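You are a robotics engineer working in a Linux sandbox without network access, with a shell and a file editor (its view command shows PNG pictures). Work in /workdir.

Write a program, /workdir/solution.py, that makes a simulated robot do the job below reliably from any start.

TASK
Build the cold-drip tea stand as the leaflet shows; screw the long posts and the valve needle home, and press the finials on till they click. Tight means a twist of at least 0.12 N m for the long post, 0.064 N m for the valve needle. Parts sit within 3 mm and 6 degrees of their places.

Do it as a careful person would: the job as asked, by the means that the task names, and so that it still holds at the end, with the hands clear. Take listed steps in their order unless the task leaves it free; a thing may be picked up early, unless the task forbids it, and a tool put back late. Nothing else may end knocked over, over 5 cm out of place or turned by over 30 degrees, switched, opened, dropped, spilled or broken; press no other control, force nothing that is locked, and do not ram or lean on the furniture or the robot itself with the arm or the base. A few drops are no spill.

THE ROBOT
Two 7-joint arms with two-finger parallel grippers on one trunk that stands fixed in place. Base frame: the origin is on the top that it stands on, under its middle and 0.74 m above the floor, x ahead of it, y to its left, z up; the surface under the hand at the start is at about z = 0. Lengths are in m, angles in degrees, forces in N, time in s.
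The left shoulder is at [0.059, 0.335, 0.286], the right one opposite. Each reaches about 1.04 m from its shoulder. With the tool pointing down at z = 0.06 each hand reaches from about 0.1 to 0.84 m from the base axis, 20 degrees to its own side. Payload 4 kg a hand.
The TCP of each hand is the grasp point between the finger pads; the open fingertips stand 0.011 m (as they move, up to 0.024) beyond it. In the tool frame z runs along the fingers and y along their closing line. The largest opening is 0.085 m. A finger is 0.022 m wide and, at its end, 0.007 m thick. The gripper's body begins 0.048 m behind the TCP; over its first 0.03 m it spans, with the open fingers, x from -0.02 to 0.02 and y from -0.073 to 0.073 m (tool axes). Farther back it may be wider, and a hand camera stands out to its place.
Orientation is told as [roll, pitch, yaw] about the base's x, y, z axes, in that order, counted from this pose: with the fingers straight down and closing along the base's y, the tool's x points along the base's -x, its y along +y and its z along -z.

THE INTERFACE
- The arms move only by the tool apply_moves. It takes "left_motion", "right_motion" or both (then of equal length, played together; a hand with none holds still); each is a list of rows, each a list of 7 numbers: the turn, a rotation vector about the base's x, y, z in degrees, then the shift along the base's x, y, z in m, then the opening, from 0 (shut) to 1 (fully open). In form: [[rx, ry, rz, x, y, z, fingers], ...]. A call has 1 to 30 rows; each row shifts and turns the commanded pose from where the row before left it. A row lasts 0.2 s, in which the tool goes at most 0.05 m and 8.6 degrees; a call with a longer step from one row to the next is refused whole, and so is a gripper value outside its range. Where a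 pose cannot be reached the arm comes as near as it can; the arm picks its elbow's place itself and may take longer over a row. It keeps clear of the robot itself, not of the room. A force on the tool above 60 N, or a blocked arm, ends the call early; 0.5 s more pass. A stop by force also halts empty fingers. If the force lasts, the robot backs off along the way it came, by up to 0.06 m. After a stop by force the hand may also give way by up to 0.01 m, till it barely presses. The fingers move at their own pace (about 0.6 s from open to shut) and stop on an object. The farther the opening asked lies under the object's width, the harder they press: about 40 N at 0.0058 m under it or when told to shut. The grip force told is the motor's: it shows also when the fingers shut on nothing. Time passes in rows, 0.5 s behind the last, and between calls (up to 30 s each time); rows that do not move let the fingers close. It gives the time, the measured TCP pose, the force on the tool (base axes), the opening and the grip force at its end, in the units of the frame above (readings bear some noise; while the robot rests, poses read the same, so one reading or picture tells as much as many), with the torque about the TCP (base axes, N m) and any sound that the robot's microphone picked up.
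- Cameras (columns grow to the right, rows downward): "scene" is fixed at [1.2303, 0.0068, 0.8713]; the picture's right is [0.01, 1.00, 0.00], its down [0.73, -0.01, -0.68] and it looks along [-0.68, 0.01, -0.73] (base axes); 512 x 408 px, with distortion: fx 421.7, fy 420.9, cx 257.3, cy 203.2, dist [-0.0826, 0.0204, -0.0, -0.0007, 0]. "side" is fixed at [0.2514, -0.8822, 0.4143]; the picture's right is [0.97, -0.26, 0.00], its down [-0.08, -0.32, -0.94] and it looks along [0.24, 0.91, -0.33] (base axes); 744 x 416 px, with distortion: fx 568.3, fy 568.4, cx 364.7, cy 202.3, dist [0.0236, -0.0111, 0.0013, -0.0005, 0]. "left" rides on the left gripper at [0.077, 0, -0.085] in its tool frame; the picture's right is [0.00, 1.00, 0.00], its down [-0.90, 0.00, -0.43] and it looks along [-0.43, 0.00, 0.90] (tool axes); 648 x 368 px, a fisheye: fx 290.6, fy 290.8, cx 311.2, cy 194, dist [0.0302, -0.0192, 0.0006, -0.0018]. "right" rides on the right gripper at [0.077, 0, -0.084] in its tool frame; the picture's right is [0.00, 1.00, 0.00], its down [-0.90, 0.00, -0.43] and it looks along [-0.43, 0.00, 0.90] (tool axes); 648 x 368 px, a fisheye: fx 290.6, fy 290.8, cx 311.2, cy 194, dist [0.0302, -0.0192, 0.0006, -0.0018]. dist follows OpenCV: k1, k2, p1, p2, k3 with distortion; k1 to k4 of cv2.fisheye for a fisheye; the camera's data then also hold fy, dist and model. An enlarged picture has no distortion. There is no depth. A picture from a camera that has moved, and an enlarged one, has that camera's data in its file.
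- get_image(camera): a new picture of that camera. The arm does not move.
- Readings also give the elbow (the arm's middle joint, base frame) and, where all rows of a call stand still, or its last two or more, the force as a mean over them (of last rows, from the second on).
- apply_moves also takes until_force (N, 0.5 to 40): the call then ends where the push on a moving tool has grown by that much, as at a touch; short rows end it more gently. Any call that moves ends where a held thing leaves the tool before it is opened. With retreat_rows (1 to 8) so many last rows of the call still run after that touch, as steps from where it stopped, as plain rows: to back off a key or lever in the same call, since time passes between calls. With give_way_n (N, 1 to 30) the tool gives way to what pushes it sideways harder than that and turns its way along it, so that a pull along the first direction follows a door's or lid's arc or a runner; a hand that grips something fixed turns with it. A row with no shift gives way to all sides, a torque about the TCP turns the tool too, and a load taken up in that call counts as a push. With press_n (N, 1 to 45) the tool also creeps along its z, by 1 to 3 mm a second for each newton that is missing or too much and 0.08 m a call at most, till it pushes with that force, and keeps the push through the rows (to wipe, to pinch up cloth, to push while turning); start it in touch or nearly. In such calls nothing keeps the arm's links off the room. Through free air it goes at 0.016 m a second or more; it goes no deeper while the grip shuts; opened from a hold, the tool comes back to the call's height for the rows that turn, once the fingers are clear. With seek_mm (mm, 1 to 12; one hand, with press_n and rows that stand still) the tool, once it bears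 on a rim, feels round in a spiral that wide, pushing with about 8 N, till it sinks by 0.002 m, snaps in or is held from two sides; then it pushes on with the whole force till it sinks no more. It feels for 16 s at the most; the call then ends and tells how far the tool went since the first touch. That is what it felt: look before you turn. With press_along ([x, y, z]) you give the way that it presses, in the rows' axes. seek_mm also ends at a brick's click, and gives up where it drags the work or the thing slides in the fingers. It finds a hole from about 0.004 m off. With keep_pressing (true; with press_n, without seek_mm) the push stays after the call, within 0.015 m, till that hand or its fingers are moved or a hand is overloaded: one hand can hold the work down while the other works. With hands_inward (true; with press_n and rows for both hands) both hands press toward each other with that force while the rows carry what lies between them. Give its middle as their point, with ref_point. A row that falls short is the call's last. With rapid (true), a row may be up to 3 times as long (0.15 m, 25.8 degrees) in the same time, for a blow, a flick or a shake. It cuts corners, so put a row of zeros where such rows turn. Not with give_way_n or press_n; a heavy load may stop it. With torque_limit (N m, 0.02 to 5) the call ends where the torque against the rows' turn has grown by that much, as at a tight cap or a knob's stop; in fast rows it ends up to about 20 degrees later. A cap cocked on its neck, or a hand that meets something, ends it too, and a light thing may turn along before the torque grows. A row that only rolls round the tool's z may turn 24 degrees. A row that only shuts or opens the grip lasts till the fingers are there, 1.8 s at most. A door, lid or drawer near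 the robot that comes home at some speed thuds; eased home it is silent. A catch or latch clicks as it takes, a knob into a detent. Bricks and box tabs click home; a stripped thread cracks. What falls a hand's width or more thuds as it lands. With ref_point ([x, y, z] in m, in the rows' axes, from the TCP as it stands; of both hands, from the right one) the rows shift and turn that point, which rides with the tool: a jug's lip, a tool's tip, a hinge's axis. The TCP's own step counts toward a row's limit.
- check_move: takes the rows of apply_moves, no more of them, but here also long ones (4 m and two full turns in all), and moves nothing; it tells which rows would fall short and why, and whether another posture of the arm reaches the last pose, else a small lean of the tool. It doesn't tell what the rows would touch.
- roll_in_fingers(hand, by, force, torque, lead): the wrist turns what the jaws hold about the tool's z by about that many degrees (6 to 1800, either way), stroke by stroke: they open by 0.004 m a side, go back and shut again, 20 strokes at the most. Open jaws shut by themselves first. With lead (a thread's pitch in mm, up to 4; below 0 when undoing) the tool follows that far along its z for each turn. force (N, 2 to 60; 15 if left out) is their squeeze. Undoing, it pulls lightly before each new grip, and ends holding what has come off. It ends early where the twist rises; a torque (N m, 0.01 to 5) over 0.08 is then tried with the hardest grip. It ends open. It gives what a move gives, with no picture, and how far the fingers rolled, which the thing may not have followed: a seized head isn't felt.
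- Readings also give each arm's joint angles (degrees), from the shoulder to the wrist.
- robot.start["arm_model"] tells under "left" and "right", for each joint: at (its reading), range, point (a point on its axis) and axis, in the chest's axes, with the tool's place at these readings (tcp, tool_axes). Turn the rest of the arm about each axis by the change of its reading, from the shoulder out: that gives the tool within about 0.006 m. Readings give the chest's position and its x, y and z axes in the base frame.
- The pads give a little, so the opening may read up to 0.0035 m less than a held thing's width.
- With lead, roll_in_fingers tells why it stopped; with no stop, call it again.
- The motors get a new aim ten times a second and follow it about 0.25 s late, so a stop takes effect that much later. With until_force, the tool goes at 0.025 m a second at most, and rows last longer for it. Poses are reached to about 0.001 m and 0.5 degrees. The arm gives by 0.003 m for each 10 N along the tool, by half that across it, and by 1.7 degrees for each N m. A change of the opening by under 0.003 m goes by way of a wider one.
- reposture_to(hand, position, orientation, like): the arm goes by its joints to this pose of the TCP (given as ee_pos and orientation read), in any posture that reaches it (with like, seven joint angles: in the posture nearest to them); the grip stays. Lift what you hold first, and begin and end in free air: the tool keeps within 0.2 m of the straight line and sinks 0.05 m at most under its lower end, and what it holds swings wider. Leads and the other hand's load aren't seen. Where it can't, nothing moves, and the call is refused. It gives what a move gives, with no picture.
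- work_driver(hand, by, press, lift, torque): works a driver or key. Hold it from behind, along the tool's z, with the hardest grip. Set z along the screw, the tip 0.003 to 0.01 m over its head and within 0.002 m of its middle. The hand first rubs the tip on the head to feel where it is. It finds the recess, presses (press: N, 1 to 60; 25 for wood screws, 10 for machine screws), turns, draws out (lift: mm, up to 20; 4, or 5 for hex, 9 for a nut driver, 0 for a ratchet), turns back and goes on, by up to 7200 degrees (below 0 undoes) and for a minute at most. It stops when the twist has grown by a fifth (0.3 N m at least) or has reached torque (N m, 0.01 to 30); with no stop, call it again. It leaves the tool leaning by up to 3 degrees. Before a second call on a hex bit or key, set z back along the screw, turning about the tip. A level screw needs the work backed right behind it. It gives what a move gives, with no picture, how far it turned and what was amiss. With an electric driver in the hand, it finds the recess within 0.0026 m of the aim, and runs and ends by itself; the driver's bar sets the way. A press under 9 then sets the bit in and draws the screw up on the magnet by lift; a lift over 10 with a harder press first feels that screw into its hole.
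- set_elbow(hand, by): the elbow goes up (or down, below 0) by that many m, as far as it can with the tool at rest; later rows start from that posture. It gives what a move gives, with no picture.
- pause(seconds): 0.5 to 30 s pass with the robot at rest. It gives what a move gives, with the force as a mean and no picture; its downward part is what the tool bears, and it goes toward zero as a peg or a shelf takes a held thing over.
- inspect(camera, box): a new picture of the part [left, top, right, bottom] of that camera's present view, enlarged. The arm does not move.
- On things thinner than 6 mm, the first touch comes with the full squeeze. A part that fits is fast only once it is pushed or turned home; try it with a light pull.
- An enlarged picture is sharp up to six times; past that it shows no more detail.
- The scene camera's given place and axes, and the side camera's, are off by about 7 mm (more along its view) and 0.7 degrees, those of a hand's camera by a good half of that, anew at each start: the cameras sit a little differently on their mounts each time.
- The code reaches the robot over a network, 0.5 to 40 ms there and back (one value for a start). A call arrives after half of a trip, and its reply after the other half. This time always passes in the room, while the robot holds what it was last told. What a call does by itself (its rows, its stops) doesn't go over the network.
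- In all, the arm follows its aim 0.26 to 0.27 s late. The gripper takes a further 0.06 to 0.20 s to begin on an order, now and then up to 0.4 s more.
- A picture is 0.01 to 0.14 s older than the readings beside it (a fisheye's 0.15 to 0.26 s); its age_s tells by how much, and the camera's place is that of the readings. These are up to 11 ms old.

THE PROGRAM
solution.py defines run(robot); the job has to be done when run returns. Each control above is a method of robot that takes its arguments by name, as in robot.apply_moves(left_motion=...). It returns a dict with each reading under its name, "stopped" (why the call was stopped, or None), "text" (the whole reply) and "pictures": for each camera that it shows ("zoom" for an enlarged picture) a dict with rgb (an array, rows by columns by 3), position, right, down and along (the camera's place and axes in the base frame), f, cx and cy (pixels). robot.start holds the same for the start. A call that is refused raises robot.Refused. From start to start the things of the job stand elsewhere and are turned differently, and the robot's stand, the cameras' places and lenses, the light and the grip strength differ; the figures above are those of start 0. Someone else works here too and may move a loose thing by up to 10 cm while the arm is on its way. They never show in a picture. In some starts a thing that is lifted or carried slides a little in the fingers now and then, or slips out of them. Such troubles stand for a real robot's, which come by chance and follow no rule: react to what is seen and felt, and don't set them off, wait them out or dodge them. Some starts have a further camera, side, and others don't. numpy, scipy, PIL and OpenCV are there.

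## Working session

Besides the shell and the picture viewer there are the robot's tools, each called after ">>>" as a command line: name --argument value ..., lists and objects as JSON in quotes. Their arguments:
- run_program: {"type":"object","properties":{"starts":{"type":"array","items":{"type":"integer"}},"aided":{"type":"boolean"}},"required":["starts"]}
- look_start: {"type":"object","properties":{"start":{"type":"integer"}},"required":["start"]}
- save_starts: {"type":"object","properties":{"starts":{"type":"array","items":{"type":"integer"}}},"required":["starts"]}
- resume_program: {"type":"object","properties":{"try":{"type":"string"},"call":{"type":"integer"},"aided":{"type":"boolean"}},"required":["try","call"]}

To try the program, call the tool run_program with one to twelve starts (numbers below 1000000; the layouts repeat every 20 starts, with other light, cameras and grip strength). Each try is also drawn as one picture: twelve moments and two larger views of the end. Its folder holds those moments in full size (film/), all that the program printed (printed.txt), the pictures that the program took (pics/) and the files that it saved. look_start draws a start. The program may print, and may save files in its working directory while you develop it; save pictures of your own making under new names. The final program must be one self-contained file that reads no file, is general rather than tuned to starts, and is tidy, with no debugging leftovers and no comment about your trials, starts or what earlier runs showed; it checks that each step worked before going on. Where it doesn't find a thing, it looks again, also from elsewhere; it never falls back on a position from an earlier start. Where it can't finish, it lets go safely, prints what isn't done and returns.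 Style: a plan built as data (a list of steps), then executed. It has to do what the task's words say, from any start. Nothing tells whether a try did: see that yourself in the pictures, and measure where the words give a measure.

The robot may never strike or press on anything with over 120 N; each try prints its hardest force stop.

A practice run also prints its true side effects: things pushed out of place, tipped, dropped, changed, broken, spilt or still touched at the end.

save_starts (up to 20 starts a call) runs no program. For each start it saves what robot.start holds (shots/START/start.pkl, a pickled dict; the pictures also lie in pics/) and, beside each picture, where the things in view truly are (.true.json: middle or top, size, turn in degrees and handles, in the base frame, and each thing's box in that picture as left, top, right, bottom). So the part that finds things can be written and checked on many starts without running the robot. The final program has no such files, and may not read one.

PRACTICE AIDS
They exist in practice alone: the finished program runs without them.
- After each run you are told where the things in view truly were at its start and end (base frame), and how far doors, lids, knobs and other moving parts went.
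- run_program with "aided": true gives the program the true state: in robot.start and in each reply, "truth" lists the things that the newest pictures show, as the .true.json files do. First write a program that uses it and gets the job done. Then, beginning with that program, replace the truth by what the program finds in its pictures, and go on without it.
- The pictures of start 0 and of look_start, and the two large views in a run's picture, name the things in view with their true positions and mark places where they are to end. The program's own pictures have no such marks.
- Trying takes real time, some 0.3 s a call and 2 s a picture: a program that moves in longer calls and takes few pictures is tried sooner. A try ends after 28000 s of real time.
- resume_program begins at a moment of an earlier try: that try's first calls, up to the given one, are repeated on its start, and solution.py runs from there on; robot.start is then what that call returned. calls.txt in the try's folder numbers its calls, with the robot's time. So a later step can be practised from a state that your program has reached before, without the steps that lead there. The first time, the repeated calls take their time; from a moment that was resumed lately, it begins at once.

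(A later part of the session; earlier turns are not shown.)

```bash
cd /workdir && cat src/m6*.py src/m7*.py
```

```text
# ---------------------------------------------------------------- ways and grasps

STANDOFF = 0.065
CRUISE = 0.15
ARM_RADIUS = 0.055


def cheapest(options, *surcharges):
    """Yields the options, given as (cost, option), by rising cost; surcharges are worked out only as needed."""
    heap = sorted((cost, k, 0, option) for k, (cost, option) in enumerate(options) if cost < np.inf)
    while heap:
        cost, k, stage, option = heapq.heappop(heap)
        if stage == len(surcharges):
            yield cost, option
            continue
        cost += surcharges[stage](option)
        if cost < np.inf:
            heapq.heappush(heap, (cost, k, stage + 1, option))


def column(foot, height, step=0.02):
    """Poses from height above foot down to it."""
    return [moved(foot, UP * z) for z in np.linspace(height, 0, int(height / step) + 2)]


def ways(start, goal, cruise):
    """Paths from start to goal that rise, cross over and come down, the plainest first."""
    a, b = start[:3, 3], goal[:3, 3]
    swing = unit(np.cross(start[:3, 2], goal[:3, 2])) * np.radians(angle(start[:3, 2], goal[:3, 2]))
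    twist = heading(inverse(nudged(start, np.r_[0, 0, 0, swing])) @ goal)
    across, near = unit(np.cross(UP, b - a)), np.linalg.norm((b - a)[:2]) < 0.08
    levels = [0.0] * int(near) + [cruise] + [z for z in (0.24, 0.3, 0.36, 0.42, 0.48) if z > cruise + 0.02] + [0.0]
    bends = [(0, 1, 0), (0.35, 1, 0), (0, 0.65, 0), (0.35, 0.65, 0), (0.3, 0.7, 0.15), (0.3, 0.7, -0.15)]
    for level, (first, last, aside), spin in itertools.product(levels, bends, (twist, twist - 360 * np.sign(twist))):
        vias = [(np.maximum(a + s * (b - a), [-np.inf, -np.inf, level]) + aside * across, s) for s in (first, last)]
        path, degrees = [], abs(spin) + np.degrees(np.linalg.norm(swing))
        for (p, s), (q, t) in itertools.pairwise([(a, 0), *vias, (b, 1)]):
            count = int(np.ceil(max(np.linalg.norm(q - p) / 0.04, degrees * (t - s) / 8) - 1e-6))
            for share in np.linspace(0, 1, count + 1)[bool(not path):] if count else ():
                done = s + share * (t - s)
                path.append(nudged(start @ turn("z", spin * done), np.r_[p + share * (q - p) - a, swing * done]))
        yield spin, path or [goal]


def sidesteps(start):
    """Poses near start, from which there may be a way out of a tight spot."""
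    return [moved(start, turn("z", way)[:3, 0] * reach + UP * 0.01) for reach in (0.05, 0.12)
            for way in range(0, 360, 45)]


class Room:
    """The things that an arm has to keep clear of; it may come nearer to them by slack."""

    FAR = 0.02

    def __init__(self, things, slack=0.0):
        self.things, self.slack = things, slack
        corners = [apply(thing.pose, thing.shape.hull) for thing in things]
        self.low = np.array([c.min(0) - t.margin for c, t in zip(corners, things)]) - 1.5 * self.FAR
        self.high = np.array([c.max(0) + t.margin for c, t in zip(corners, things)]) + 1.5 * self.FAR

    def gaps(self, points, radii, extra=0.0):
        """Yields each thing near the balls, and how much room is left between them and it."""
        points, radii = points.reshape(-1, 3), np.broadcast_to(radii, points.shape[:-1]).ravel()
        low, high = self.low - extra, self.high + extra
        for k in np.flatnonzero(np.all((low < points.max(0)) & (high > points.min(0)), 1)):
            thing, near = self.things[k], np.flatnonzero(points[:, 2] < high[k, 2])
            near = near[np.all((points[near] > low[k]) & (points[near] < high[k]), 1)]
            if len(near):
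                gaps = thing.shape.gap(apply(inverse(thing.pose), points[near])) - radii[near]
                yield thing, gaps.min() - thing.margin + self.slack

    def clearance(self, poses, cloud):
        return [gap for _, gap in self.gaps(np.array([apply(p, cloud[:, :3]) for p in poses]), cloud[:, 3])]

    def crowding(self, poses, cloud):
        """A cost that grows as the cloud, at these poses, comes near to things; infinite if it meets one."""
        gaps = np.array(self.clearance(poses, cloud))
        return np.inf if np.any(gaps < 0) else np.sum(np.maximum(1 - gaps / 0.015, 0) ** 2)

    def route(self, model, joints, start, goal, cloud, then=(), accept=None):
        """A free path to goal from which the arm can go on through the poses then, and its last joints."""
        cruise = CRUISE - min(np.min(cloud[:, :3] @ p[2, :3]) for p in (start, goal))
        ends = [min(self.clearance([p], cloud), default=self.FAR) - 2 * MM for p in (start, goal)]
        grazed = [thing for thing, gap in self.gaps(model.bones(joints), ARM_RADIUS, extra=0.04) if gap < 0]
        stuck = Counter()
        for spin, path in ways(start, goal, cruise):
            if stuck[spin] > 7:
                continue
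            postures = model.trace(joints, [*path, *then])
            if postures is None:
                stuck[spin] += 1
            elif (self.hand_passes([start, *path], cloud, ends) and self.arm_passes(model, postures, grazed)
                  and (not accept or accept([*path, *then]))):
                return path, postures[-1]
        return None

    def hand_passes(self, path, cloud, ends):
        """Whether the cloud keeps a safe gap all along; near the ends the gap there is enough."""
        points = np.array([apply(p, cloud[:, :3]) for p in path])
        points = np.concatenate([points, (points[1:] + points[:-1]) / 2])
        safe = 0.015
        for end, gap in zip((points[0], points[len(path) - 1]), ends):
            safe = np.minimum(safe, gap + 0.2 * np.linalg.norm(points - end, axis=2))
        return all(gap > 0 for _, gap in self.gaps(points, cloud[:, 3] + safe))

    def arm_passes(self, model, postures, grazed):
        """Whether the arm keeps clear of all things but those that it is near to already."""
        bones = np.array([model.bones(joints) for joints in postures[::2] + postures[-1:]])
        return all(gap > 0 or thing in grazed for thing, gap in self.gaps(bones, ARM_RADIUS, extra=0.04))


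@dataclass
class Grasp:
    """A way to take a part: its pose (spun to suit), its pose in the tool's frame, and the fingers' opening."""
    place: np.ndarray
    held: np.ndarray
    opening: float
    tilt: float
    from_home: bool = False  # whether the arm has to set out from home

    @property
    def tool(self):
        return self.place @ inverse(self.held)


@cache
def pad_places(name, tilt, up):
    """For a hand that leans by tilt from the part's axis: its axes, the places of its TCP that hold, and how well.

    up is the direction in the part's frame that points up as it is put down.
    """
    width, low, high, lowest = np.array(GRIPS[name]) * MM
    tip, axes, hull = fingertip(width), (turn("y", tilt) @ DOWN)[:3, :3], SHAPES[name].hull
    tcp = np.insert(cells((-0.012, low - 0.02), (0.0121, high + 0.03), 0.0005).reshape(-1, 2)[::3], 1, 0, 1)
    tcp -= (tip - 0.008) * axes[:, 2]
    on_pad = (UP * np.linspace(low, high, 24)[:, None] - tcp[:, None]) @ axes
    touching = (np.abs(on_pad[..., 0]) < PAD_HALF_WIDTH - 2 * MM) & (np.abs(on_pad[..., 2] - tip + 0.016) < 0.016)
    contact, share = touching.mean(1) * (high - low), touching / (touching.sum(1, keepdims=True) + 1e-6)
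    floor = lowest if up[2] > 0.9 else np.min(hull @ up) + 2 * MM
    fits = ((contact > min(4 * MM, 0.6 * (high - low)))
            & (np.min(hull @ axes[:, 2]) - tcp @ axes[:, 2] > -PALM)
            & (tcp @ up + np.min(finger_ends(width) @ axes.T @ up) > floor))
    merit = (np.minimum(contact / min(0.028, high - low), 1)
             - np.sum(share * (25 * np.abs(on_pad[..., 0]) + 0.3 * (on_pad[..., 2] > tip - 3 * MM)), 1))
    return pose(axes), tcp[fits], merit[fits]


def holds(part, tilt, way):
    """Yields ways to hold a part with fingers that point that way: surcharge, shift of the pads, their best side."""
    width, low, high, _ = np.array(GRIPS[part.name]) * MM
    yield 0, 0, UP
    if high - low > 0.05 and part.tilt > 30:
        yield 0.5, 0, -UP
    if abs(tilt) == 90:
        yield 5, -way * (3 * MM + 0.12 * width), -way
    if part.name == "shelf":
        yield from ((8, np.array([off_centre, 0, 0]), UP) for off_centre in (0.06, -0.06))


def grasps(part, tilts, up, table):
    """Yields (cost, Grasp) for hands that lean by the tilts from the part's axis, from all sides."""
    level = np.degrees(np.arctan2(part.pose[2, 1], part.pose[2, 0]))
    spins = (0, 180) if part.name == "shelf" else level + np.arange(0, 360, 15)
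    for tilt, spin, spare in itertools.product(tilts, spins, (0.018, 0.01)):
        axes, tcp, merit = pad_places(part.name, tilt, tuple(np.round(up, 3)))
        place, opening = part.pose @ turn("z", spin), min(part.width + spare, WIDEST)
        tool = place @ axes
        lean = angle(tool[:3, 2], -UP)
        ends = np.concatenate([finger_ends(part.width), finger_ends(opening)]) @ tool[:3, :3].T
        for surcharge, offset, side in holds(part, tilt, axes[:3, 2]) if lean <= 58 else ():
            tips = apply(place, tcp + offset)[:, None] + ends
            clear = np.all(tips[..., 2] > MAT_TOP * (table.inset(tips[..., :2]) > -3 * MM) + 1.5 * MM, 1)
            if clear.any():
                best = np.where(clear, merit + tcp @ side, -np.inf).argmax()
                cost = (lean + abs(tilt)) / 35 + 2 * (1 - merit[best]) + 2 * abs(tool[2, 1]) + 0.7 * (spare < 0.015)
                yield cost + surcharge, Grasp(place, inverse(moved(axes, tcp[best] + offset)), opening, tilt)


def viewpoints(arm, target, azimuth, reach, side, slant=0):
    """Yields (cost, tool pose) from which the camera sees the target from about that far, that side and aslant."""
    outward = unit((target - arm.model.shoulder) * [1, 1, 0])
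    for lean, spin, extra in itertools.product((0, 15, -15, 30, 45), (0, 25, -25, 50, -50), (0, 0.06, 0.15)):
        axes = turn(np.cross(outward, UP), lean) @ turn("z", azimuth + side + spin) @ DOWN @ turn("y", -slant)
        tool = shift(*target) @ axes @ shift(-0.04, 0, 0.085 - reach - extra)
        yield abs(lean) / 20 + abs(spin) / 30 + extra * 12 + arm.model.strain(tool), tool


# ---------------------------------------------------------------- the work place

SEARCH_ORDER = ("plinth", "shelf", "dripper", "spreader", "needle", "coaster", "long post", "beaker", "lid",
                "short post", "strainer", "tank", "finial")
FAR_STATIONS = ((0.4, -90), (0.29, 0), (0.31, 90))
NEAR_STATIONS = ((0.17, 90), (0.17, 0), (0.17, -90))
STUDY_STATIONS = ((0.2, 0), (0.21, 70, 25), (0.21, 170, 25))
STAND_STATIONS = ((0.33, 0, 30), (0.33, 90, 30), (0.33, 180, 30), (0.33, -90, 30))
ABOVE_ALL = 0.46


class Bench:
    """What is known of the work place, and how the arms get about in it and look at it."""

    def __init__(self, robot):
        self.arms = [Arm(robot, hand) for hand in HANDS]
        self.table = self.leaflet = None
        self.loose, self.built, self.kept_free = [], [], []
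        self.fixtures = [Thing("mast", np.eye(4)),
                         *(Thing("pillar", shift(*arm.model.shoulder[:2])) for arm in self.arms)]

    def things(self):
        """All that is known to stand on the table."""
        carried = [arm.load for arm in self.arms]
        return [t for t in (self.leaflet, *self.loose, *self.built, *self.fixtures)
                if t and t.score and t not in carried]

    def near(self, part, reach):
        """The loose parts within reach of the part, which is the first of them."""
        gaps = {thing: np.linalg.norm(thing.middle - part.middle) for thing in self.loose if thing.score}
        return sorted((thing for thing in gaps if gaps[thing] < reach), key=gaps.get)

    def room(self, arm, without=None, others_home=True, slack=0.0):
        """What the arm has to keep clear of."""
        things = [t for t in self.things() if t is not without] + (self.table.things if self.table else [])
        for other in self.arms:
            if other is not arm:
                joints = other.HOME_JOINTS if others_home else other.joints
                hand = apply(other.model.forward(joints)[0], thinned(hand_cloud(85)[:, :3], 0.07))
                things += [Thing("joint", shift(*p), margin=0.01) for p in (*other.model.bones(joints), *hand)]
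        return Room(things, slack)

    def move(self, arm, goal, then=()):
        """Takes the arm to goal by a free way, if there is one from which it can go on through the poses then."""
        room = self.room(arm, others_home=False)
        route = room.route(arm.model, arm.joints, arm.aim, goal, arm.cloud(), then, arm.can_follow)
        if route:
            arm.travel(route[0])
        return bool(route)

    def park(self, arm):
        """Takes the arm home, where it is clear of the work; out of a tight spot by a step aside or from above."""
        room, cloud = self.room(arm, others_home=False), arm.cloud()

        def goes_home():
            return any(self.move(arm, arm.home @ turn("z", spin)) for spin in (0, 90, -90, 180))

        def goes_by(aside):
            first = room.route(arm.model, arm.joints, arm.aim, aside, cloud)
            onward = first and room.route(arm.model, first[1], aside, arm.home, cloud)
            return onward and self.move(arm, aside) and goes_home()

        if not (arm.is_home() or goes_home() or any(goes_by(aside) for aside in sidesteps(arm.aim))):
            arm.creep(moved(arm.aim, UP * max(ABOVE_ALL - arm.aim[2, 3], 0)))
            if not goes_home() and arm.tool[2, 3] < ABOVE_ALL - 0.02:
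                raise Trouble(f"the {arm.hand} arm finds no way home")
        arm.unwind()

    def make_way_for(self, arm):
        for other in self.arms:
            if other is not arm:
                self.park(other)

    def view(self, arm, target, radius, tools):
        """A picture of the target from the best of the tool's poses, or None if the arm gets to none."""
        room, cloud = self.room(arm), arm.cloud() + [0, 0, 0, 0.015]
        options = cheapest(tools, lambda tool: room.crowding([tool], cloud))
        for _, tool in itertools.islice(options, 12):
            self.make_way_for(arm)
            if self.move(arm, tool):
                return arm.look(target, radius)
        return None

    def views(self, arm, target, radius, stations, azimuth):
        """Pictures of the target from those of the stations (distance, turn, slant) that the arm gets to."""
        views = (self.view(arm, target, radius, viewpoints(arm, target, azimuth, *station)) for station in stations)
        return [view for view in views if view]

    def overview(self, round_):
        """Pictures of the whole work area, taken from other places in each round."""
        views = []
        for arm in sorted(self.arms, key=Arm.is_home):
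            arm.opening = WIDEST if arm.aim[2, 3] > 0.3 else arm.opening
            azimuth, y = ((180, 0.18), (20, 0.12), (100, 0.26))[round_]
            for x in (0.2, 0.46, 0.72):
                views += self.views(arm, np.array([x, y * arm.side, 0]), 1.0, [(0.445, 0)], azimuth * arm.side)
        return views

    def get_bearings(self, names):
        """Finds the mat, the leaflet and the plinth, calibrates the hands' cameras on it, and finds the parts."""
        for arm in self.arms:
            arm.rise_to(0.37)
        views = []
        for round_ in range(3):
            views += self.overview(round_)
            for arm in self.arms:
                arm.camera.mat_colour = mat_colour([view for view in views if view.camera is arm.camera])
            self.table, self.leaflet = Table(views), find_leaflet(views)
            place, *_, score = self.search(views, *WORK_AREA, step=0.006).find("plinth", reach=0.02)
            plinth = Thing("plinth", place)
            if self.leaflet and score > 0.15 and all(self.calibrate_on(arm, plinth, FAR_STATIONS) for arm in self.arms):
                break
        else:
            raise Trouble("the plinth or the leaflet is not to be seen")
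        for view in views:
            view.mask_hand()
        self.table, self.leaflet = Table(views), find_leaflet(views) or self.leaflet
        self.loose = [plinth, *(Thing(name, score=0.0) for name in names if name != "plinth")]
        self.take_stock(views)
        for part in self.loose:
            part.known = part.score > SURE and part.stands_plainly
            if part.score:
                self.table.account_for(part)
            if part.known and part.name == "needle":
                self.fixtures.append(Thing("holder", standing(part.pose[:3, 3])))

    def calibrate_on(self, arm, plinth, stations):
        """Learns how the arm's camera sits on its mount; returns whether it saw the plinth well enough."""
        views = self.views(arm, plinth.pose[:3, 3], 0.14, stations, heading(arm.home @ DOWN))
        if len(views) < 2:
            return False
        place = calibrate(arm.camera, views, best_shift(plinth.shape, views[:1], plinth.pose, np.eye(3), 0.02))
        if place is not None:
            plinth.pose = place
        return place is not None

    def search(self, views, low, high, step=0.004, known=()):
        """A search of that region of the table, which leaves out the leaflet, the stand and the known things."""
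        search = Search(views, self.table, low, high, step, self.built)
        for thing in filter(None, (self.leaflet, *self.built, *known)):
            search.claim(thing)
        return search

    def take_stock(self, views=()):
        """Finds the loose parts that are lost or were moved, looking from more and more places."""
        views = list(views)
        for round_ in range(3):
            if round_ or not views:
                views += self.overview(round_)
            lost = [part for part in self.loose
                    if round_ == 2 or part.score <= SURE or colour_fit(part.shape, views, part.pose) < 0.15]
            search = self.search(views, *WORK_AREA, known=[part for part in self.loose if part not in lost])
            search.assign(sorted(lost, key=lambda part: SEARCH_ORDER.index(part.name)), 0.5 * SURE)
            for part in lost:
                if 0 < part.score <= (SURE if part.tilt < 6 else PLAIN):
                    self.study(part)
            if all(part.score for part in self.loose):
                return

    def study(self, part, around=None, stations=STUDY_STATIONS):
        """Looks for a part closely, from several sides, where it was last seen or around another thing."""
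        middle, reach, views = (around or part).middle, (around or part).shape.reach, []
        for arm in sorted(self.arms, key=lambda arm: np.linalg.norm(arm.model.shoulder - middle) + 0.3 * arm.is_home()):
            if len(views) < 2:
                views += self.views(arm, middle, reach + 0.04, stations, arm.azimuth)
        part.lose()
        region = (middle[:2] - max(0.04, reach), middle[:2] + max(0.04, reach), 0.002)
        best = self.search(views, *region, [thing for thing in self.loose if thing.score > SURE]).study(part.name)
        for thing in self.built:
            if best.score <= PLAIN and thing.shape.radius > 0.025:
                best = surest([best, Search(views, Ledge.on(thing), *region, self.built).study(part.name)])
        if best.score > SURE:
            part.pose, part.score, part.known = best.place, best.score, True

    def confirm(self, arm, part):
        """Measures a part's place from just above it; returns whether it is there."""
        view = arm.look(part.middle, part.shape.reach + 0.02)
        screens = [(t.shape, t.pose) for t in self.things()
                   if t is not part and t.name in GRIPS and np.linalg.norm(t.middle - part.middle) < 0.2]
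        give = 0 if part.tilt < 1 else 3
        place = best_shift(part.shape, [view], part.pose, np.eye(3), 0.008, screens)
        fit = fit_pose(part.shape, [view], place, [2, 2, 0.3, give, give, 2], screens=screens,
                       spreads=(2, 1.5, 1, 0.6, 0.4))
        part.known = certainty(part.shape, [view], fit) > SURE
        if part.known:
            part.pose = fit.place
        return part.known

    def candidates(self, name):
        """The loose parts of that kind of which it is clear how they lie."""
        parts = [part for part in self.loose if part.name == name]
        for last in (False, True):
            if not all(part.score for part in parts):
                self.take_stock()
            for part in parts:
                if part.score and not any(twin.known for twin in parts):
                    self.study(part)
            known = [part for part in parts if part.known]
            if known and (last or all(part.score for part in parts)):
                return known
        raise Trouble("it is not to be seen")

    def free_spots(self, part, lie, suits=None):
        """Some places on the bare mat where the part could be set down with the axes lie: (cost, pose)."""
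        lie = settled(part.shape, lie @ shift(*-part.shape.middle), MAT_TOP)
        room = Room([thing for thing in self.things() if thing is not part] + self.kept_free)
        body = apply(lie, part.shape.hull)
        cloud = np.c_[body, np.full(len(body), 0.018)]
        rim = cv2.convexHull(np.float32(body[:, :2]))
        under = cells(body.min(0)[:2] - 0.004, body.max(0)[:2] + 0.004, 0.003).reshape(-1, 2)
        under = at_height(under[[cv2.pointPolygonTest(rim, tuple(p), True) > -0.004 for p in under]], MAT_TOP + MM)

        def blocked(place):
            return 0 if np.all(self.table.is_bare(apply(place, under)[:, :2])) else np.inf

        spots = cells(*WORK_AREA, 0.015).reshape(-1, 2)
        spots = spots[self.table.inset(spots) > 0.02]
        yaws = range(0, 360 if lie[2, 2] < 0.9 else 180 if part.name in OBLONG else 1, 15)
        options = [(8 * np.linalg.norm(spot - [0.42, 0]), standing([*spot, 0], yaw)) for spot in spots for yaw in yaws]
        found = []
        for cost, place in cheapest(options, blocked, lambda place: 2 * room.crowding([place], cloud)):
            fresh = all(distance(place, other) > 0.04 or angle(place[:3, 0], other[:3, 0]) > 25 for _, other in found)
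            if fresh and (not suits or suits(place @ lie)):
                found.append((cost, place))
            if len(found) == (8 if len(yaws) == 1 else 20):
                break
        return [(cost, place @ lie) for cost, place in found]
```

```bash
cd /workdir && cat src/m8*.py
```

```text
# ---------------------------------------------------------------- handling parts

UPRIGHT_TILTS = (0, 10, -10, 20, -20, 30, -30)
STEEP_TILTS = (40, -40, 50, -50, 60, -60, 70, -70)
LYING_TILTS = (50, -50, 70, -70, 90, -90, 110, -110, 135, -135)
SET_DOWN_RISE = 0.04
SLIDE_MARGIN = 0.022
GRASP_SLACK = 2 * MM  # how far a real grasp may differ from the planned one


def ways_to_lie(part):
    """The axes with which the part may be set down, each with the hand's leans from the part's axis."""
    lying = [(turn("y", tilt), LYING_TILTS) for tilt in (90, -90) if part.tilt > 45]
    return [(np.eye(4), UPRIGHT_TILTS + STEEP_TILTS), *lying]


def hovers(tool, rise):
    """Poses above a seat, (cost, pose); those aside from it let the camera see past the held part."""
    back = -unit(tool[:3, 0] * [1, 1, 0])
    return [(cost, moved(tool, UP * rise + back * aside)) for cost, aside in ((0, 0.04), (0.5, 0.02), (1.2, 0))]


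def upright(place, position):
    """The pose at that position, turned the least so that its z is vertical."""
    lean = unit(np.cross(place[:3, 2], UP)) * np.radians(angle(place[:3, 2], UP))
    return nudged(place, np.r_[position - place[:3, 3], lean])


def spun(targets, name):
    """The targets, (cost, pose), in all turns about the vertical that make no difference to the part."""
    return [(cost, place @ turn("z", spin)) for cost, place in targets
            for spin in range(0, 360, 360 if place[2, 2] < 0.9 else 180 if name in OBLONG else 15)]


class Handler(Bench):
    """Picks parts up, carries them and sets them down."""

    def placings(self, arm, room, part, held, targets, rise):
        """Yields (cost, (tool pose, hover pose)) with which the arm could put the part on one of the targets."""
        hands = np.concatenate([tool_cloud(part.width), tool_cloud(part.width + 0.012)])
        loaded = tool_cloud(part.width, part.shape, held) + [0, 0, 0, 3 * MM]
        tools = [(cost, place @ inverse(held)) for cost, place in targets]
        tools = [(cost + arm.model.strain(tool) + min(arm.model.strain(moved(tool, UP * STANDOFF)), 4) / 2, tool)
                 for cost, tool in tools]
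        options = [(cost + extra + arm.model.strain(hover), (tool, hover))
                   for cost, tool in tools if cost < np.inf for extra, hover in hovers(tool, rise)]
        return cheapest(options, lambda o: room.crowding([o[0], moved(o[0], UP * rise / 2)], hands),
                        lambda o: room.crowding([moved(o[0], UP * rise), o[1]], loaded))

    def way_to_place(self, arm, room, joints, start, part, held, targets, rise, accept=None):
        """The way on which the arm can carry the part from start to above a target, and the tool's pose there."""
        cloud = tool_cloud(part.width, part.shape, held)
        best = itertools.islice(self.placings(arm, room, part, held, targets, rise), 24)
        best = sorted(best, key=lambda b: b[0] + np.linalg.norm(turn_between(start, b[1][0])) / 300)
        for _, (tool, hover) in best[:10]:
            route = room.route(arm.model, joints, start, hover, cloud, column(tool, rise), accept)
            if route:
                return route[0], tool
        return None

    def way_for_load(self, arm, targets, rise):
        """The same for what the arm holds now."""
        return self.way_to_place(arm, self.room(arm, slack=GRASP_SLACK), arm.joints, arm.aim, arm.load, arm.held,
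                                 targets, rise, arm.can_follow)

    def choose_grasp(self, parts, tilts, targets, rise):
        """The best (arm, part, grasp) for taking one of the parts to one of the targets, or None."""
        rooms = {(arm, part): self.room(arm, without=part) for arm in self.arms for part in parts}
        options, placing_costs, dead_ends = [], {}, Counter()
        for part in parts if targets else ():
            for cost, grasp in grasps(part, tilts, targets[0][1][2, :3], self.table):
                options += [(cost + arm.model.strain(grasp.tool) + arm.model.strain(moved(grasp.tool, UP * STANDOFF))
                             + np.linalg.norm(turn_between(arm.aim, grasp.tool)) / 300 + 0.3 * arm.is_home(),
                             (arm, part, grasp))
                            for arm in self.arms]

        def picking(option):
            arm, part, grasp = option
            cloud, poses = tool_cloud(grasp.opening), column(grasp.tool, STANDOFF)
            if dead_ends[arm, grasp.tilt] > 3:
                return np.inf
            if min(part.shape.gap(apply(inverse(part.pose) @ p, cloud[:, :3])).min() for p in poses) < 0:
                return np.inf
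            return rooms[arm, part].crowding(poses, cloud)

        def placing(option):
            arm, part, grasp = option
            key = (arm, grasp.tilt, *np.round(grasp.held[:3, 3] / 0.002))
            if key not in placing_costs:
                best = self.placings(arm, rooms[arm, part], part, grasp.held, targets, rise)
                placing_costs[key] = next(best, (np.inf,))[0]
            return placing_costs[key]

        def leads_there(arm, part, grasp, joints, start):
            above, down = moved(grasp.tool, UP * STANDOFF), column(grasp.tool, STANDOFF)
            route = self.room(arm).route(arm.model, joints, start, above, tool_cloud(grasp.opening), down + down[::-1])
            return route and self.way_to_place(arm, rooms[arm, part], route[1], above, part, grasp.held, targets, rise)

        for _, (arm, part, grasp) in itertools.islice(cheapest(options, placing, picking), 24):
            if leads_there(arm, part, grasp, arm.joints, arm.aim):
                return arm, part, grasp
            if not arm.is_home() and leads_there(arm, part, grasp, arm.HOME_JOINTS, arm.home):
                return arm, part, replace(grasp, from_home=True)
            dead_ends[arm, grasp.tilt] += 1
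        return None

    def take_hold(self, arm, part, grasp):
        """Closes the fingers on the part; returns False where a closer look calls for another grasp."""
        self.make_way_for(arm)
        if grasp.from_home:
            self.park(arm)
        arm.opening, spin = grasp.opening, inverse(part.pose) @ grasp.place
        if not self.move(arm, moved(grasp.tool, UP * STANDOFF), column(grasp.tool, STANDOFF)):
            self.park(arm)
            raise Trouble("there is no way to it")
        if not self.confirm(arm, part):
            return False
        tool = part.pose @ spin @ inverse(grasp.held)
        if self.room(arm, without=part).crowding(column(tool, STANDOFF), tool_cloud(grasp.opening)) == np.inf:
            return False
        arm.clicked = False
        if arm.home_in(moved(tool, UP * 0.04), tool) and arm.tool[2, 3] > tool[2, 3] + 2.5 * MM:
            self.back_off(arm, part)
            raise Trouble("the fingers met something")
        if not arm.grip(part):
            arm.rise_to(tool[2, 3] + STANDOFF)
            part.known = False
            raise Trouble("the fingers did not close on it")
        arm.held = inverse(arm.tool) @ part.pose @ spin
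        arm.held[1, 3] -= apply(arm.held, part.waist)[1]
        return True

    def back_off(self, arm, part):
        """After the fingers met something on their way to the part: notes a low peg, and finds all near it anew."""
        for side in (-1, 1):
            tip = apply(arm.tool, [0, side * (arm.width / 2 + 4 * MM), fingertip(arm.width)])
            if tip[2] < MAT_TOP + 0.016:
                self.fixtures.append(Thing("peg", shift(*tip) @ shift(z=-0.012), margin=0.0))
        arm.rise_to(arm.aim[2, 3] + STANDOFF)
        self.park(arm)
        for thing in self.near(part, 0.2):
            thing.lose()
        self.take_stock()

    def pick(self, arm, part, grasp):
        """Takes the part and lifts it; returns False where a closer look calls for another grasp."""
        if not self.take_hold(arm, part, grasp):
            return False
        if part.name == "shelf" and 1.5 * MAT_TOP < part.pose[2, 3] < 3 * MAT_TOP:
            self.fixtures.append(Thing("rails", moved(part.pose, -UP * 0.01), part.shape, margin=0.0))
        elif part.name == "long post" and part.tilt < 10 and part.pose[2, 3] < 2 * MAT_TOP:
            self.fixtures.append(Thing("peg", part.pose))
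        clear = moved(arm.aim, UP * (0.012 + max(MAT_TOP - apply(part.pose, part.shape.hull)[:, 2].min(), 0)))
        inward = self.room_inward(arm, clear)
        arm.travel(glide(arm.aim, clear, 0.004)
                   + glide_through([clear, moved(clear, inward), moved(arm.aim, inward + UP * STANDOFF)], 0.02))
        return True

    def room_inward(self, arm, start):
        """A shift that takes the load in from the table's edge, as far as it is free to rise from there."""
        room, cloud = self.room(arm), arm.cloud()
        way, length = self.table.off_the_brink(arm.load.middle[:2])

        def is_free(offset):
            poses = column(moved(start, offset), STANDOFF)[::-1]
            return (room.crowding(poses, cloud + [0, 0, 0, 4 * MM]) < np.inf and arm.model.trace(arm.joints, poses)
                    and room.crowding(column(poses[-1], 0.2), cloud + [0, 0, 0, 0.018]) < np.inf)

        return [np.zeros(3), *itertools.takewhile(is_free, np.outer(np.arange(0.01, length, 0.01), way))][-1]

    def hover(self, arm, targets, rise):
        """Carries the load near one of the targets and measures it there; returns that target and the picture."""
        shape = arm.load.shape
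        for _ in range(2):
            held, way = arm.held, self.way_for_load(arm, targets, rise)
            if not way:
                self.park(arm)
                way = self.way_for_load(arm, targets, rise)
            if not way:
                raise Trouble("there is no way to its place")
            arm.travel(way[0])
            target = way[1] @ held
            view = arm.look(apply(target, shape.middle) + UP * rise / 2, max(0.11, shape.reach + 0.02))
            self.measure_load(arm, view)
            if distance(held, arm.held) < 0.005 and angle(held[:3, 2], arm.held[:3, 2]) < 5:
                break
        return target, view

    def measure_load(self, arm, view):
        """Measures how the load sits in the fingers, where it may have slid down or swung."""
        shape, believed, across = arm.load.shape, arm.tool @ arm.held, arm.tool[:3, 1]
        pads = arm.tool @ shift(z=fingertip(arm.width) - 0.012)
        whole = edges_in_view(view, shape, believed).distinct_length().sum() + 0.04

        def trial(swing, slide, doubt):
            """The best fit after that swing and up to that slide, and how much speaks for it."""
            start = moved(pads @ turn("y", swing) @ inverse(pads) @ believed, -UP * slide / 2)
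            start = best_shift(shape, [view], start, (UP * slide / 0.036, across / 8), 0.018)
            fit = fit_pose(shape, [view], start, [1, 1, 2 if slide else 1, 0.7, 3 if swing else 1, 0.5],
                           pads, spreads=(2, 1.5, 1, 0.6, 0.4))
            aside = apply(fit.place - start, arm.load.waist)[:2]
            return fit.evidence / whole - doubt - np.sum((aside / 0.006) ** 2), fit

        trials = [trial(0, 0, 0)]
        if trials[0][0] < 0.35:
            trials += [trial(0, 0.012, 0.08), trial(0, 0.036, 0.1)]
        if max(merit for merit, _ in trials) < 0.22 and shape.reach > 0.02:
            trials += [trial(swing * way, 0.036, 0.2) for swing in (6, 12, 19, 27, 36, 46, 58) for way in (1, -1)]
        _, fit = max(trials, key=lambda trial: trial[0])
        if fit.quality > 0.45:
            arm.held = inverse(arm.tool) @ fit.place

    def set_down(self, arm, targets):
        """Sets the load down on one of the targets on the mat."""
        part = arm.load
        target, _ = self.hover(arm, targets, SET_DOWN_RISE)
        tool = target @ inverse(arm.held)
        arm.creep(moved(tool, UP * SET_DOWN_RISE))
        part.pose = settled(part.shape, moved(target, self.lower(arm, tool) - tool[:3, 3]), MAT_TOP)
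        part.known = part.stands_plainly

    def lower(self, arm, tool):
        """Lowers the load till it rests, about where the hand is at that pose; returns where the hand let go."""
        weight = max(-arm.force[2], 0)
        if not arm.creep(moved(tool, UP * 0.008)):
            arm.creep(moved(tool, -UP * 0.012), force=weight + 3, step=0.002)
        position = arm.tool[:3, 3]
        arm.let_go()
        arm.rise_to(position[2] + STANDOFF)
        return position

    def put_back(self, arm):
        """Sets the load down on the mat in whatever way its grasp allows, or else where it was taken from."""
        part, above = arm.load, moved(arm.gripped_at, UP * STANDOFF)
        for lie, _ in ways_to_lie(part):
            spots = spun(self.free_spots(part, lie), part.name)
            if self.way_for_load(arm, spots, SET_DOWN_RISE):
                return self.set_down(arm, spots)
        if distance(arm.aim, arm.gripped_at) > STANDOFF and not self.move(arm, above):
            raise Trouble("there is no place to set it down")
        part.pose, part.known = arm.gripped_at @ arm.held, False
        self.lower(arm, arm.gripped_at)

    def reposition(self, part):
        """Moves the part to where it is easier to take; if it has proved to be hemmed in, a neighbour instead."""
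        neighbours = self.near(part, 0.09)[1:] if part.hemmed_in else []
        part.hemmed_in = not any(self.move_part(each) for each in (part, *neighbours))
        if part.hemmed_in:
            for arm in self.arms:
                self.park(arm)
            part.known = False
            raise Trouble("no hand can take it")

    def move_part(self, part):
        """Sets the part down in the middle of the mat: upright, or else on its side, ready to be stood up.

        Returns whether there is a grasp for that.
        """
        room = self.room(self.arms[0], without=part)

        def can_be_raised(place):
            if distance(place, part.pose) < 0.04 and angle(place[:3, 2], part.pose[:3, 2]) < 25:
                return False
            return any(min(arm.model.strain(grasp.tool) + arm.model.strain(moved(grasp.tool, UP * STANDOFF))
                           for arm in self.arms) < 3
                       and room.crowding(column(grasp.tool, STANDOFF), tool_cloud(grasp.opening) + [0, 0, 0, MM]) < 9
                       for _, grasp in grasps(Thing(part.name, place), (50, -50, 60), UP, self.table))

        for lie, tilts in ways_to_lie(part):
            spots = spun(self.free_spots(part, lie, None if lie[2, 2] > 0.9 else can_be_raised), part.name)
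            choice = self.choose_grasp([part], tilts, spots, SET_DOWN_RISE)
            if choice:
                if self.pick(*choice):
                    self.set_down(choice[0], spots)
                return True
        return False

    def slide_way(self, part, effort):
        """The best place to slide the part to, by the effort of working there, and the parts that lie in its way."""
        hull, others = part.shape.hull, [thing for thing in self.things() if thing is not part]
        cloud = np.c_[hull, np.full(len(hull), SLIDE_MARGIN)]
        under = at_height(cells(hull.min(0)[:2], hull.max(0)[:2], 0.004), 0.0)

        def in_the_way(goal):
            return [t for t in others if Room([t]).crowding(glide(part.pose, goal, 0.015), cloud) == np.inf]

        def blocked(goal):
            swept = np.array([apply(p, under)[..., :2] for p in glide(part.pose, goal, 0.03)])
            return 0 if np.all(self.table.is_bare(swept) | (self.table.inset(swept) < 0.01)) else np.inf

        def clearing(goal):
            return sum(0.3 if thing in self.loose else np.inf for thing in in_the_way(goal))

        goals = [moved(part.pose, [*offset, 0]) for offset in cells((-0.3, -0.3), (0.3, 0.3), 0.015).reshape(-1, 2)]
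        goals = [goal for goal in goals if self.table.inset(apply(goal, hull)[:, :2]).min() > 0]
        options = [(effort(goal) + 2 * distance(goal, part.pose), goal) for goal in goals]
        for _, goal in cheapest(options, blocked, clearing):
            return goal, in_the_way(goal)
        raise Trouble("there is no room to slide it")

    def slide(self, part, effort):
        """Slides the plinth over the mat, by its ring, to where the effort is low; or first clears its way."""
        goal, blockers = self.slide_way(part, effort)
        if blockers:
            self.kept_free = [Thing(part.name, p, margin=SLIDE_MARGIN) for p in glide(part.pose, goal)]
            if blockers[0].known:
                return self.reposition(blockers[0])
            return self.study(blockers[0])
        choices = (self.choose_grasp([part], (tilt, -tilt), [(0.0, goal)], SET_DOWN_RISE) for tilt in (0, 5, 10))
        choice = next(filter(None, choices), None)
        if not choice:
            raise Trouble("no hand can take it")
        if self.take_hold(*choice):
            arm, offset = choice[0], (goal - part.pose)[:3, 3]
            arm.creep(moved(arm.tool, UP * MM), moved(arm.tool, offset + UP * MM), force=15)
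            offset = (arm.tool - arm.gripped_at)[:3, 3] * [1, 1, 0]
            part.pose = moved(part.pose, offset)
            self.lower(arm, moved(arm.gripped_at, offset))
```

```bash
cd /workdir && cat src/m9*.py
```

```text
# ---------------------------------------------------------------- building

@dataclass(frozen=True)
class Step:
    """One part and how it is fitted; lengths are in mm, from the middle of the plinth's foot."""
    part: str
    on: str = None  # the part that gives it its place
    x: float = 0  # where its foot ends: along the plinth
    z: float = 0  # and above it
    rise: float = 20  # how far above that it is clear of the stand
    depth: float = 0  # how far it slides on or in
    thread: float = 0  # how far it is then screwed in, at 1 mm a turn
    twist: float = 0  # the twist (N m) that it is screwed to
    click: bool = False
    play: bool = False  # whether it can be nudged sideways in its seat

    @property
    def seat(self):
        return shift(self.x * MM, 0, self.z * MM)


SIDES = (POST_X, -POST_X)
PLAN = [
    Step("plinth"),
    *(Step("long post", "plinth", x, 16, rise=25, depth=7, thread=4, twist=0.17) for x in SIDES),
    Step("coaster", "plinth", 0, 16, rise=20, depth=3, play=True),
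    Step("beaker", "coaster", 0, 28, rise=18, play=True),
    Step("shelf", "long post", 0, 116, rise=34, depth=20),
    Step("dripper", "shelf", 0, 102, rise=46, depth=24, play=True),
    Step("strainer", "dripper", 0, 116, rise=50, depth=36, play=True),
    Step("spreader", "strainer", 0, 155, rise=22, depth=6, play=True),
    *(Step("short post", "long post", x, 126, rise=25, depth=10) for x in SIDES),
    Step("shelf", "short post", 0, 196, rise=32, depth=17),
    *(Step("finial", "short post", x, 206, rise=22, depth=7, click=True) for x in SIDES),
    Step("tank", "shelf", 0, 197, rise=42, depth=9, play=True),
    Step("needle", "tank", 0, 210, rise=77, depth=10, thread=3, twist=0.09, play=True),
    Step("lid", "tank", 0, 266, rise=46, depth=6, play=True),
]
FRAME = ("plinth", "long post", "shelf", "short post")
ATTEMPTS = 7
STROKE, WRIST_RANGE = 208, 140
LOOSE, OVER_SEAT, SEATED, THREADED, FAST = range(5)


@dataclass
class Job:
    """How far a step has come."""
    step: Step
    stage: int = LOOSE
    arm: Arm = None
    part: Thing = None
    misses: int = 0  # insertions that failed with the present grasp
    turned: float = 0
    stand_checked: bool = False

    @property
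    def in_hand(self):
        return bool(self.arm and self.arm.load)


class Builder(Handler):
    """Carries out the steps of the plan."""

    def __init__(self, robot):
        super().__init__(robot)
        self.done, self.job = [], None

    def carry_out(self, step):
        """Does one step, trying again where something goes wrong; returns whether it is done."""
        self.job = Job(step)
        for _ in range(ATTEMPTS):
            try:
                if not self.loose:
                    self.get_bearings([each.part for each in PLAN])
                self.free_hands(self.job)
                part = self.fit(self.job) if step.on else self.lay_plinth()
            except Trouble as trouble:
                print(f"{step.part}: {trouble}")
            else:
                self.loose.remove(part)
                self.built.append(Thing(step.part, part.pose, margin=0.0))
                self.done.append(step)
                return True
        return False

    def free_hands(self, job):
        """Sets down a part that is held in a way that is of no use."""
        for arm in self.arms:
            if arm.load and (arm is not job.arm or job.misses > 1 and job.step.part != "needle"):
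                job.stage, job.arm = LOOSE, None
                self.put_back(arm)

    def finish(self):
        """Lets go of what is still held and takes both hands clear."""
        for arm in sorted(self.arms, key=lambda arm: not arm.load):
            try:
                if arm.load and self.job.stage >= SEATED:
                    arm.let_go()
                    arm.rise_to(arm.aim[2, 3] + STANDOFF)
                elif arm.load:
                    self.put_back(arm)
                self.park(arm)
            except Trouble as trouble:
                print(f"{arm.hand} hand: {trouble}")

    def lay_plinth(self):
        """Sees to it that the plinth lies where the stand can be built on it."""
        def effort(place):
            """How hard it is to reach the screws of a stand at that place."""
            tools = [place @ s.seat @ shift(z=SHAPES[s.part].height + 0.015) @ DOWN for s in PLAN if s.thread]
            return max(min(arm.model.strain(tool) for arm in self.arms) for tool in tools)

        for _ in range(8):
            plinth, = self.candidates("plinth")
            if effort(plinth.pose) > 1.1:
                self.slide(plinth, effort)
                continue
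            self.kept_free = []
            plinth.known = any([self.calibrate_on(arm, plinth, NEAR_STATIONS)
                                for arm in sorted(self.arms, key=Arm.is_home)])
            if plinth.known:
                return plinth
        raise Trouble("it does not lie within reach")

    def fit(self, job):
        """Takes a step on from where it stands; returns the fitted part."""
        step = job.step
        if job.stage == LOOSE and job.part and not job.part.score:
            self.look_for_lost(job)
        if job.stage == LOOSE and not job.in_hand:
            self.fetch(job)
        if job.stage < SEATED and job.in_hand:
            self.insert(job)
        if job.stage < FAST and (step.thread or step.click):
            if not job.in_hand or step.thread and angle(job.arm.tool[:3, 2], -UP) > 4:
                self.check_fit(job)
                self.grip_from_above(job)
            if step.thread:
                self.screw_home(job)
            else:
                self.click_home(job)
        self.check_fit(job)
        return job.part

    def look_for_lost(self, job):
        """Looks over the table for the part; if it is not there, it may have fallen onto its seat."""
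        self.take_stock()
        for part in self.loose:
            if part.name == job.step.part and not part.score:
                job.arm, job.part, job.stage = min(self.arms, key=Arm.is_home), part, OVER_SEAT

    def seats(self, step):
        """The poses in which the step's part may be put on the stand."""
        return spun([(0.0, moved(self.built[0].pose @ step.seat, UP * step.thread * MM))], step.part)

    def fetch(self, job):
        """Takes the step's part in a hand that can fit it, setting it down another way first where need be."""
        step, job.misses, job.turned = job.step, 0, 0
        seats, rise = self.seats(step), (step.rise + step.thread) * MM
        tilts = UPRIGHT_TILTS + STEEP_TILTS * (step.part == "needle")
        for _ in range(8):
            parts = self.candidates(step.part)
            parts = [job.part] if job.part in parts else parts
            choice = ((step.thread and self.choose_grasp(parts, (0,), seats, rise))
                      or self.choose_grasp(parts, tilts, seats, rise))
            if not choice:
                job.arm = None
                self.reposition(parts[0])
                continue
            job.arm, job.part, _ = choice
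            if self.pick(*choice):
                return
        raise Trouble("no grasp suits it")

    def grip_from_above(self, job):
        """Takes hold of the part where it sits, with the hand upright."""
        choice = self.choose_grasp([job.part], (0,), self.seats(job.step), job.step.rise * MM)
        if not choice or not self.take_hold(*choice):
            raise Trouble("no hand gets hold of it from above")
        job.arm, job.stage = choice[0], max(job.stage, SEATED)

    def joined(self, things):
        """Some of the built parts as one thing, at the plinth's pose."""
        frame = self.built[0].pose
        return Thing("stand", frame, Assembly([(t.shape, inverse(frame) @ t.pose) for t in things]))

    def fit_built(self, things, views, screens, sigma, reach=0.0, yaw=0.0):
        """Lays some of the built parts on the pictures; the fit's place tells how they have to be moved."""
        frame, shape = self.built[0].pose, self.joined(things).shape
        screens = screens + [(t.shape, t.pose) for t in self.built if t not in things and reach < 0.05]
        place = frame @ turn("z", yaw)
        if reach:
            place = best_shift(shape, views, place, np.eye(3), reach, screens, steps=max(8, int(reach / 0.005)))
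        fit = fit_pose(shape, views, place, sigma, screens=screens,
                       spreads=[s for s in (3, 2, 1.5, 1, 0.6, 0.4) if s < 1.6 * sigma[0]])
        return fit._replace(place=standing([*fit.place[:2, 3], MAT_TOP], heading(fit.place)) @ inverse(frame))

    def search_built(self, things, views, screens, reach, yaw):
        """The same where they may have been shifted by up to reach and turned by up to yaw."""
        fits = (self.fit_built(things, views, screens, [3, 3, 0.3, 0, 0, 3], reach, degrees)
                for degrees in range(-yaw, yaw + 1, 5))
        return max(fits, key=lambda fit: fit.evidence)

    def move_stand(self, motion):
        for thing in self.built:
            thing.pose = motion @ thing.pose

    def measure_stand(self, job, view, screens):
        """Brings the place of all that is built up to date, and looks for it anew if it is not seen there."""
        frame = [t for t in self.built if t.name in FRAME]
        fit = self.fit_built(frame, [view], screens, [1.5, 1.5, 0.3, 0, 0, 0.4])
        if fit.quality < 0.7:
            wider = self.search_built(frame, [view], screens, 0.02, 10)
            fit = wider if wider.quality > max(fit.quality + 0.15, 0.55) else fit
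        if fit.quality > 0.4:
            self.move_stand(fit.place)
        elif not job.stand_checked:
            job.stand_checked = True
            views = self.views(job.arm, self.built[0].middle, 0.25, [(0.5, 0), (0.5, 80)], job.arm.azimuth)
            if views:
                fit = self.search_built(self.built, views, [], 0.12, 30)
                if fit.quality > 0.5:
                    self.move_stand(fit.place)
            raise Trouble("the stand was not seen in its place")

    def measure_seat(self, job, view, place):
        """Where the job's part, now at place, has to go; measured on the parts that it goes on."""
        step, screens = job.step, [(job.part.shape, place)]
        self.measure_stand(job, view, screens)
        plinth, offsets = self.built[0].pose, []
        hosts = [(thing, done) for thing, done in zip(self.built[1:], self.done[1:])
                 if thing.name == step.on and (done.x == step.x or step.part == "shelf")]
        for thing, done in hosts[-2 if step.part == "shelf" else -1:]:
            motion, quality, _ = self.fit_built([thing], [view], screens, [0.7, 0.7, 0.2, 0, 0, 0.2])
            offsets.append(((motion if quality > 0.35 else np.eye(4)) @ thing.pose - plinth @ done.seat)[:3, 3])
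        offset = np.mean(offsets, 0) * [1, 1, 0] if offsets else 0
        return moved(plinth @ step.seat, offset + UP * step.thread * MM * (job.stage < FAST))

    def insert(self, job):
        """Puts the load on its seat, or on the start of its thread, and keeps hold of it."""
        arm, step, rise = job.arm, job.step, job.step.rise * MM
        job.misses += 1
        _, view = self.hover(arm, self.seats(step), rise)
        place = arm.tool @ arm.held
        seat = self.measure_seat(job, view, place)
        if step.part == "shelf":
            target = seat @ turn("z", 180 * (seat[:3, 0] @ place[:3, 0] < 0))
        else:
            target = upright(place, seat[:3, 3])
        tool = target @ inverse(arm.held)
        arm.creep(moved(tool, UP * rise))
        job.stage, job.part.pose, arm.aim = OVER_SEAT, target, arm.tool
        if not arm.home_in(moved(tool, UP * (step.depth + 5) * MM), moved(tool, -UP * 0.004), step=0.002):
            arm.creep(moved(tool, -UP * 0.008), step=0.002)

        def within(millimetres):
            return (step.click and arm.clicked) or arm.tool[2, 3] - tool[2, 3] < millimetres * MM

        allowed = np.clip(0.3 * step.depth, 2, 3) if step.depth else 6
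        if not within(allowed):
            arm.press(8)
        if not within(allowed) and arm.press(10, seek_mm=4):
            allowed = max(allowed, min(step.depth - 2, 5))
        if not within(allowed):
            arm.rise_to(tool[2, 3] + rise)
            raise Trouble("it does not go in")
        if step.play:
            arm.centre_load((seat + self.built[0].pose)[:3, 3] / 2)
        job.stage, job.misses = SEATED, 0

    def room_to_turn(self, arm, part, centred):
        """The least and the most degrees by which the hand can turn from the pose centred."""
        room, cloud = self.room(arm, without=part), tool_cloud(part.width + 0.012)

        def free(degrees):
            return room.crowding([centred @ turn("z", degrees)], cloud) < np.inf

        return [max(itertools.takewhile(free, range(0, 300 * way, 8 * way)), key=abs, default=0) for way in (-1, 1)]

    def screw_home(self, job):
        """Turns the part stroke by stroke, pressing it down, till it stops twice in a row at the step's twist."""
        arm, step = job.arm, job.step
        foot = (arm.tool @ arm.held)[:3, 3]
        centred = upright(arm.tool @ DOWN, [*foot[:2], arm.tool[2, 3]]) @ DOWN
        least, most = self.room_to_turn(arm, job.part, centred)
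        job.stage, at, stopped, limit = THREADED, 0, False, job.turned + (step.thread + 2) * 360
        while job.turned < limit:
            middle = at - arm.roll
            low, high = max(least, middle - WRIST_RANGE), min(most, middle + WRIST_RANGE)
            span = min(high - low, STROKE)
            if span < 40:
                raise Trouble("there is no room to turn it")
            first = np.clip(middle - span / 2, low, high - span)
            arm.let_go()
            turns = np.linspace(at, first, int(abs(at - first) / 22) + 2)[1:]
            arm.travel([centred @ turn("z", degrees) for degrees in turns], rapid=True)
            if not arm.grip(job.part):
                raise Trouble("the fingers did not close on it")
            force = np.clip(10 + 8 * (job.turned / 360 - step.thread - 0.5), 10, 24)
            degrees, tight = arm.twist(span, 3 if stopped else 8, force, step.twist)
            at, job.turned = first + degrees, job.turned + degrees
            if tight and stopped and degrees < 30:
                if job.turned < 360:
                    raise Trouble("it jams")
                job.stage = FAST
                return
            stopped = tight
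        raise Trouble("it does not get tight")

    def click_home(self, job):
        """Presses the part harder and harder till it has clicked; if none is heard, tries it with a light pull."""
        arm = job.arm
        for force in (12, 25, 40):
            if not arm.clicked:
                arm.press(force)
        if not arm.clicked:
            arm.press(1)
            if not arm.creep(moved(arm.aim, UP * job.step.rise * MM), force=6, step=0.002):
                job.stage, job.misses = OVER_SEAT, 2
                raise Trouble("it does not click")
        job.stage = FAST

    def check_fit(self, job):
        """Takes the hand away and looks whether the part sits in its place; where in doubt, from more sides."""
        arm, step, part, shape = job.arm, job.step, job.part, job.part.shape
        if arm.load:
            arm.let_go()
        part.pose, part.score = self.seats(step)[0][1], 1.0
        top = apply(part.pose, UP * shape.height)
        arm.rise_to(top[2] + 0.07)
        views = self.views(arm, top, 0.11, [(0.16, 0)], arm.azimuth) or [arm.look(top, 0.11)]
        seat, screens = self.measure_seat(job, views[0], part.pose), [(t.shape, t.pose) for t in self.built]

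        def sits(place):
            screwed_in = np.clip(seat[2, 3] - place[2, 3], 0, step.thread * MM * (job.stage == THREADED))
            return distance(moved(place, UP * screwed_in), seat) < 3 * MM and angle(place[:3, 2], UP) < 6

        fit = fit_pose(shape, views, seat, [2, 2, 1, 3, 3, 1], screens=screens)
        if job.stage < SEATED or certainty(shape, views, fit) < SURE or not sits(fit.place):
            views += self.views(arm, top, 0.11, [(0.2, 70), (0.2, -70)], arm.azimuth)
            raised = moved(seat, UP * max(step.depth, 3) * MM / 2)
            starts = [seat, moved(seat, UP * step.depth * MM),
                      *(tipped(shape, raised, axis, lean) for axis in "xy" for lean in (12, -12))]
            fit = max((fit_pose(shape, views, start, [3, 3, 3, 6, 6, 2], screens=screens) for start in starts),
                      key=lambda fit: fit.quality + 0.15 * sits(fit.place))
        sure = certainty(shape, views, fit)
        fitted = sure > SURE and sits(fit.place)
        felt = {SEATED: 0.25 < sure <= SURE, THREADED: sure > 0.25, FAST: True}.get(job.stage)
        if fitted or felt:
            part.pose = moved(seat, (fit.place - seat)[:3, 3] * [1, 1, 0] * fitted)
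            return
        job.stage, part.pose, part.known = LOOSE, fit.place, True
        if sure <= SURE:
            self.study(part, self.joined(self.built), STAND_STATIONS)
        raise Trouble("it does not sit in its place")


def run(robot):
    builder = Builder(robot)
    for number, step in enumerate(PLAN):
        if not builder.carry_out(step):
            print("Not done:", ", ".join(each.part for each in PLAN[number:]))
            break
    else:
        print("The stand is built.")
    builder.finish()
```

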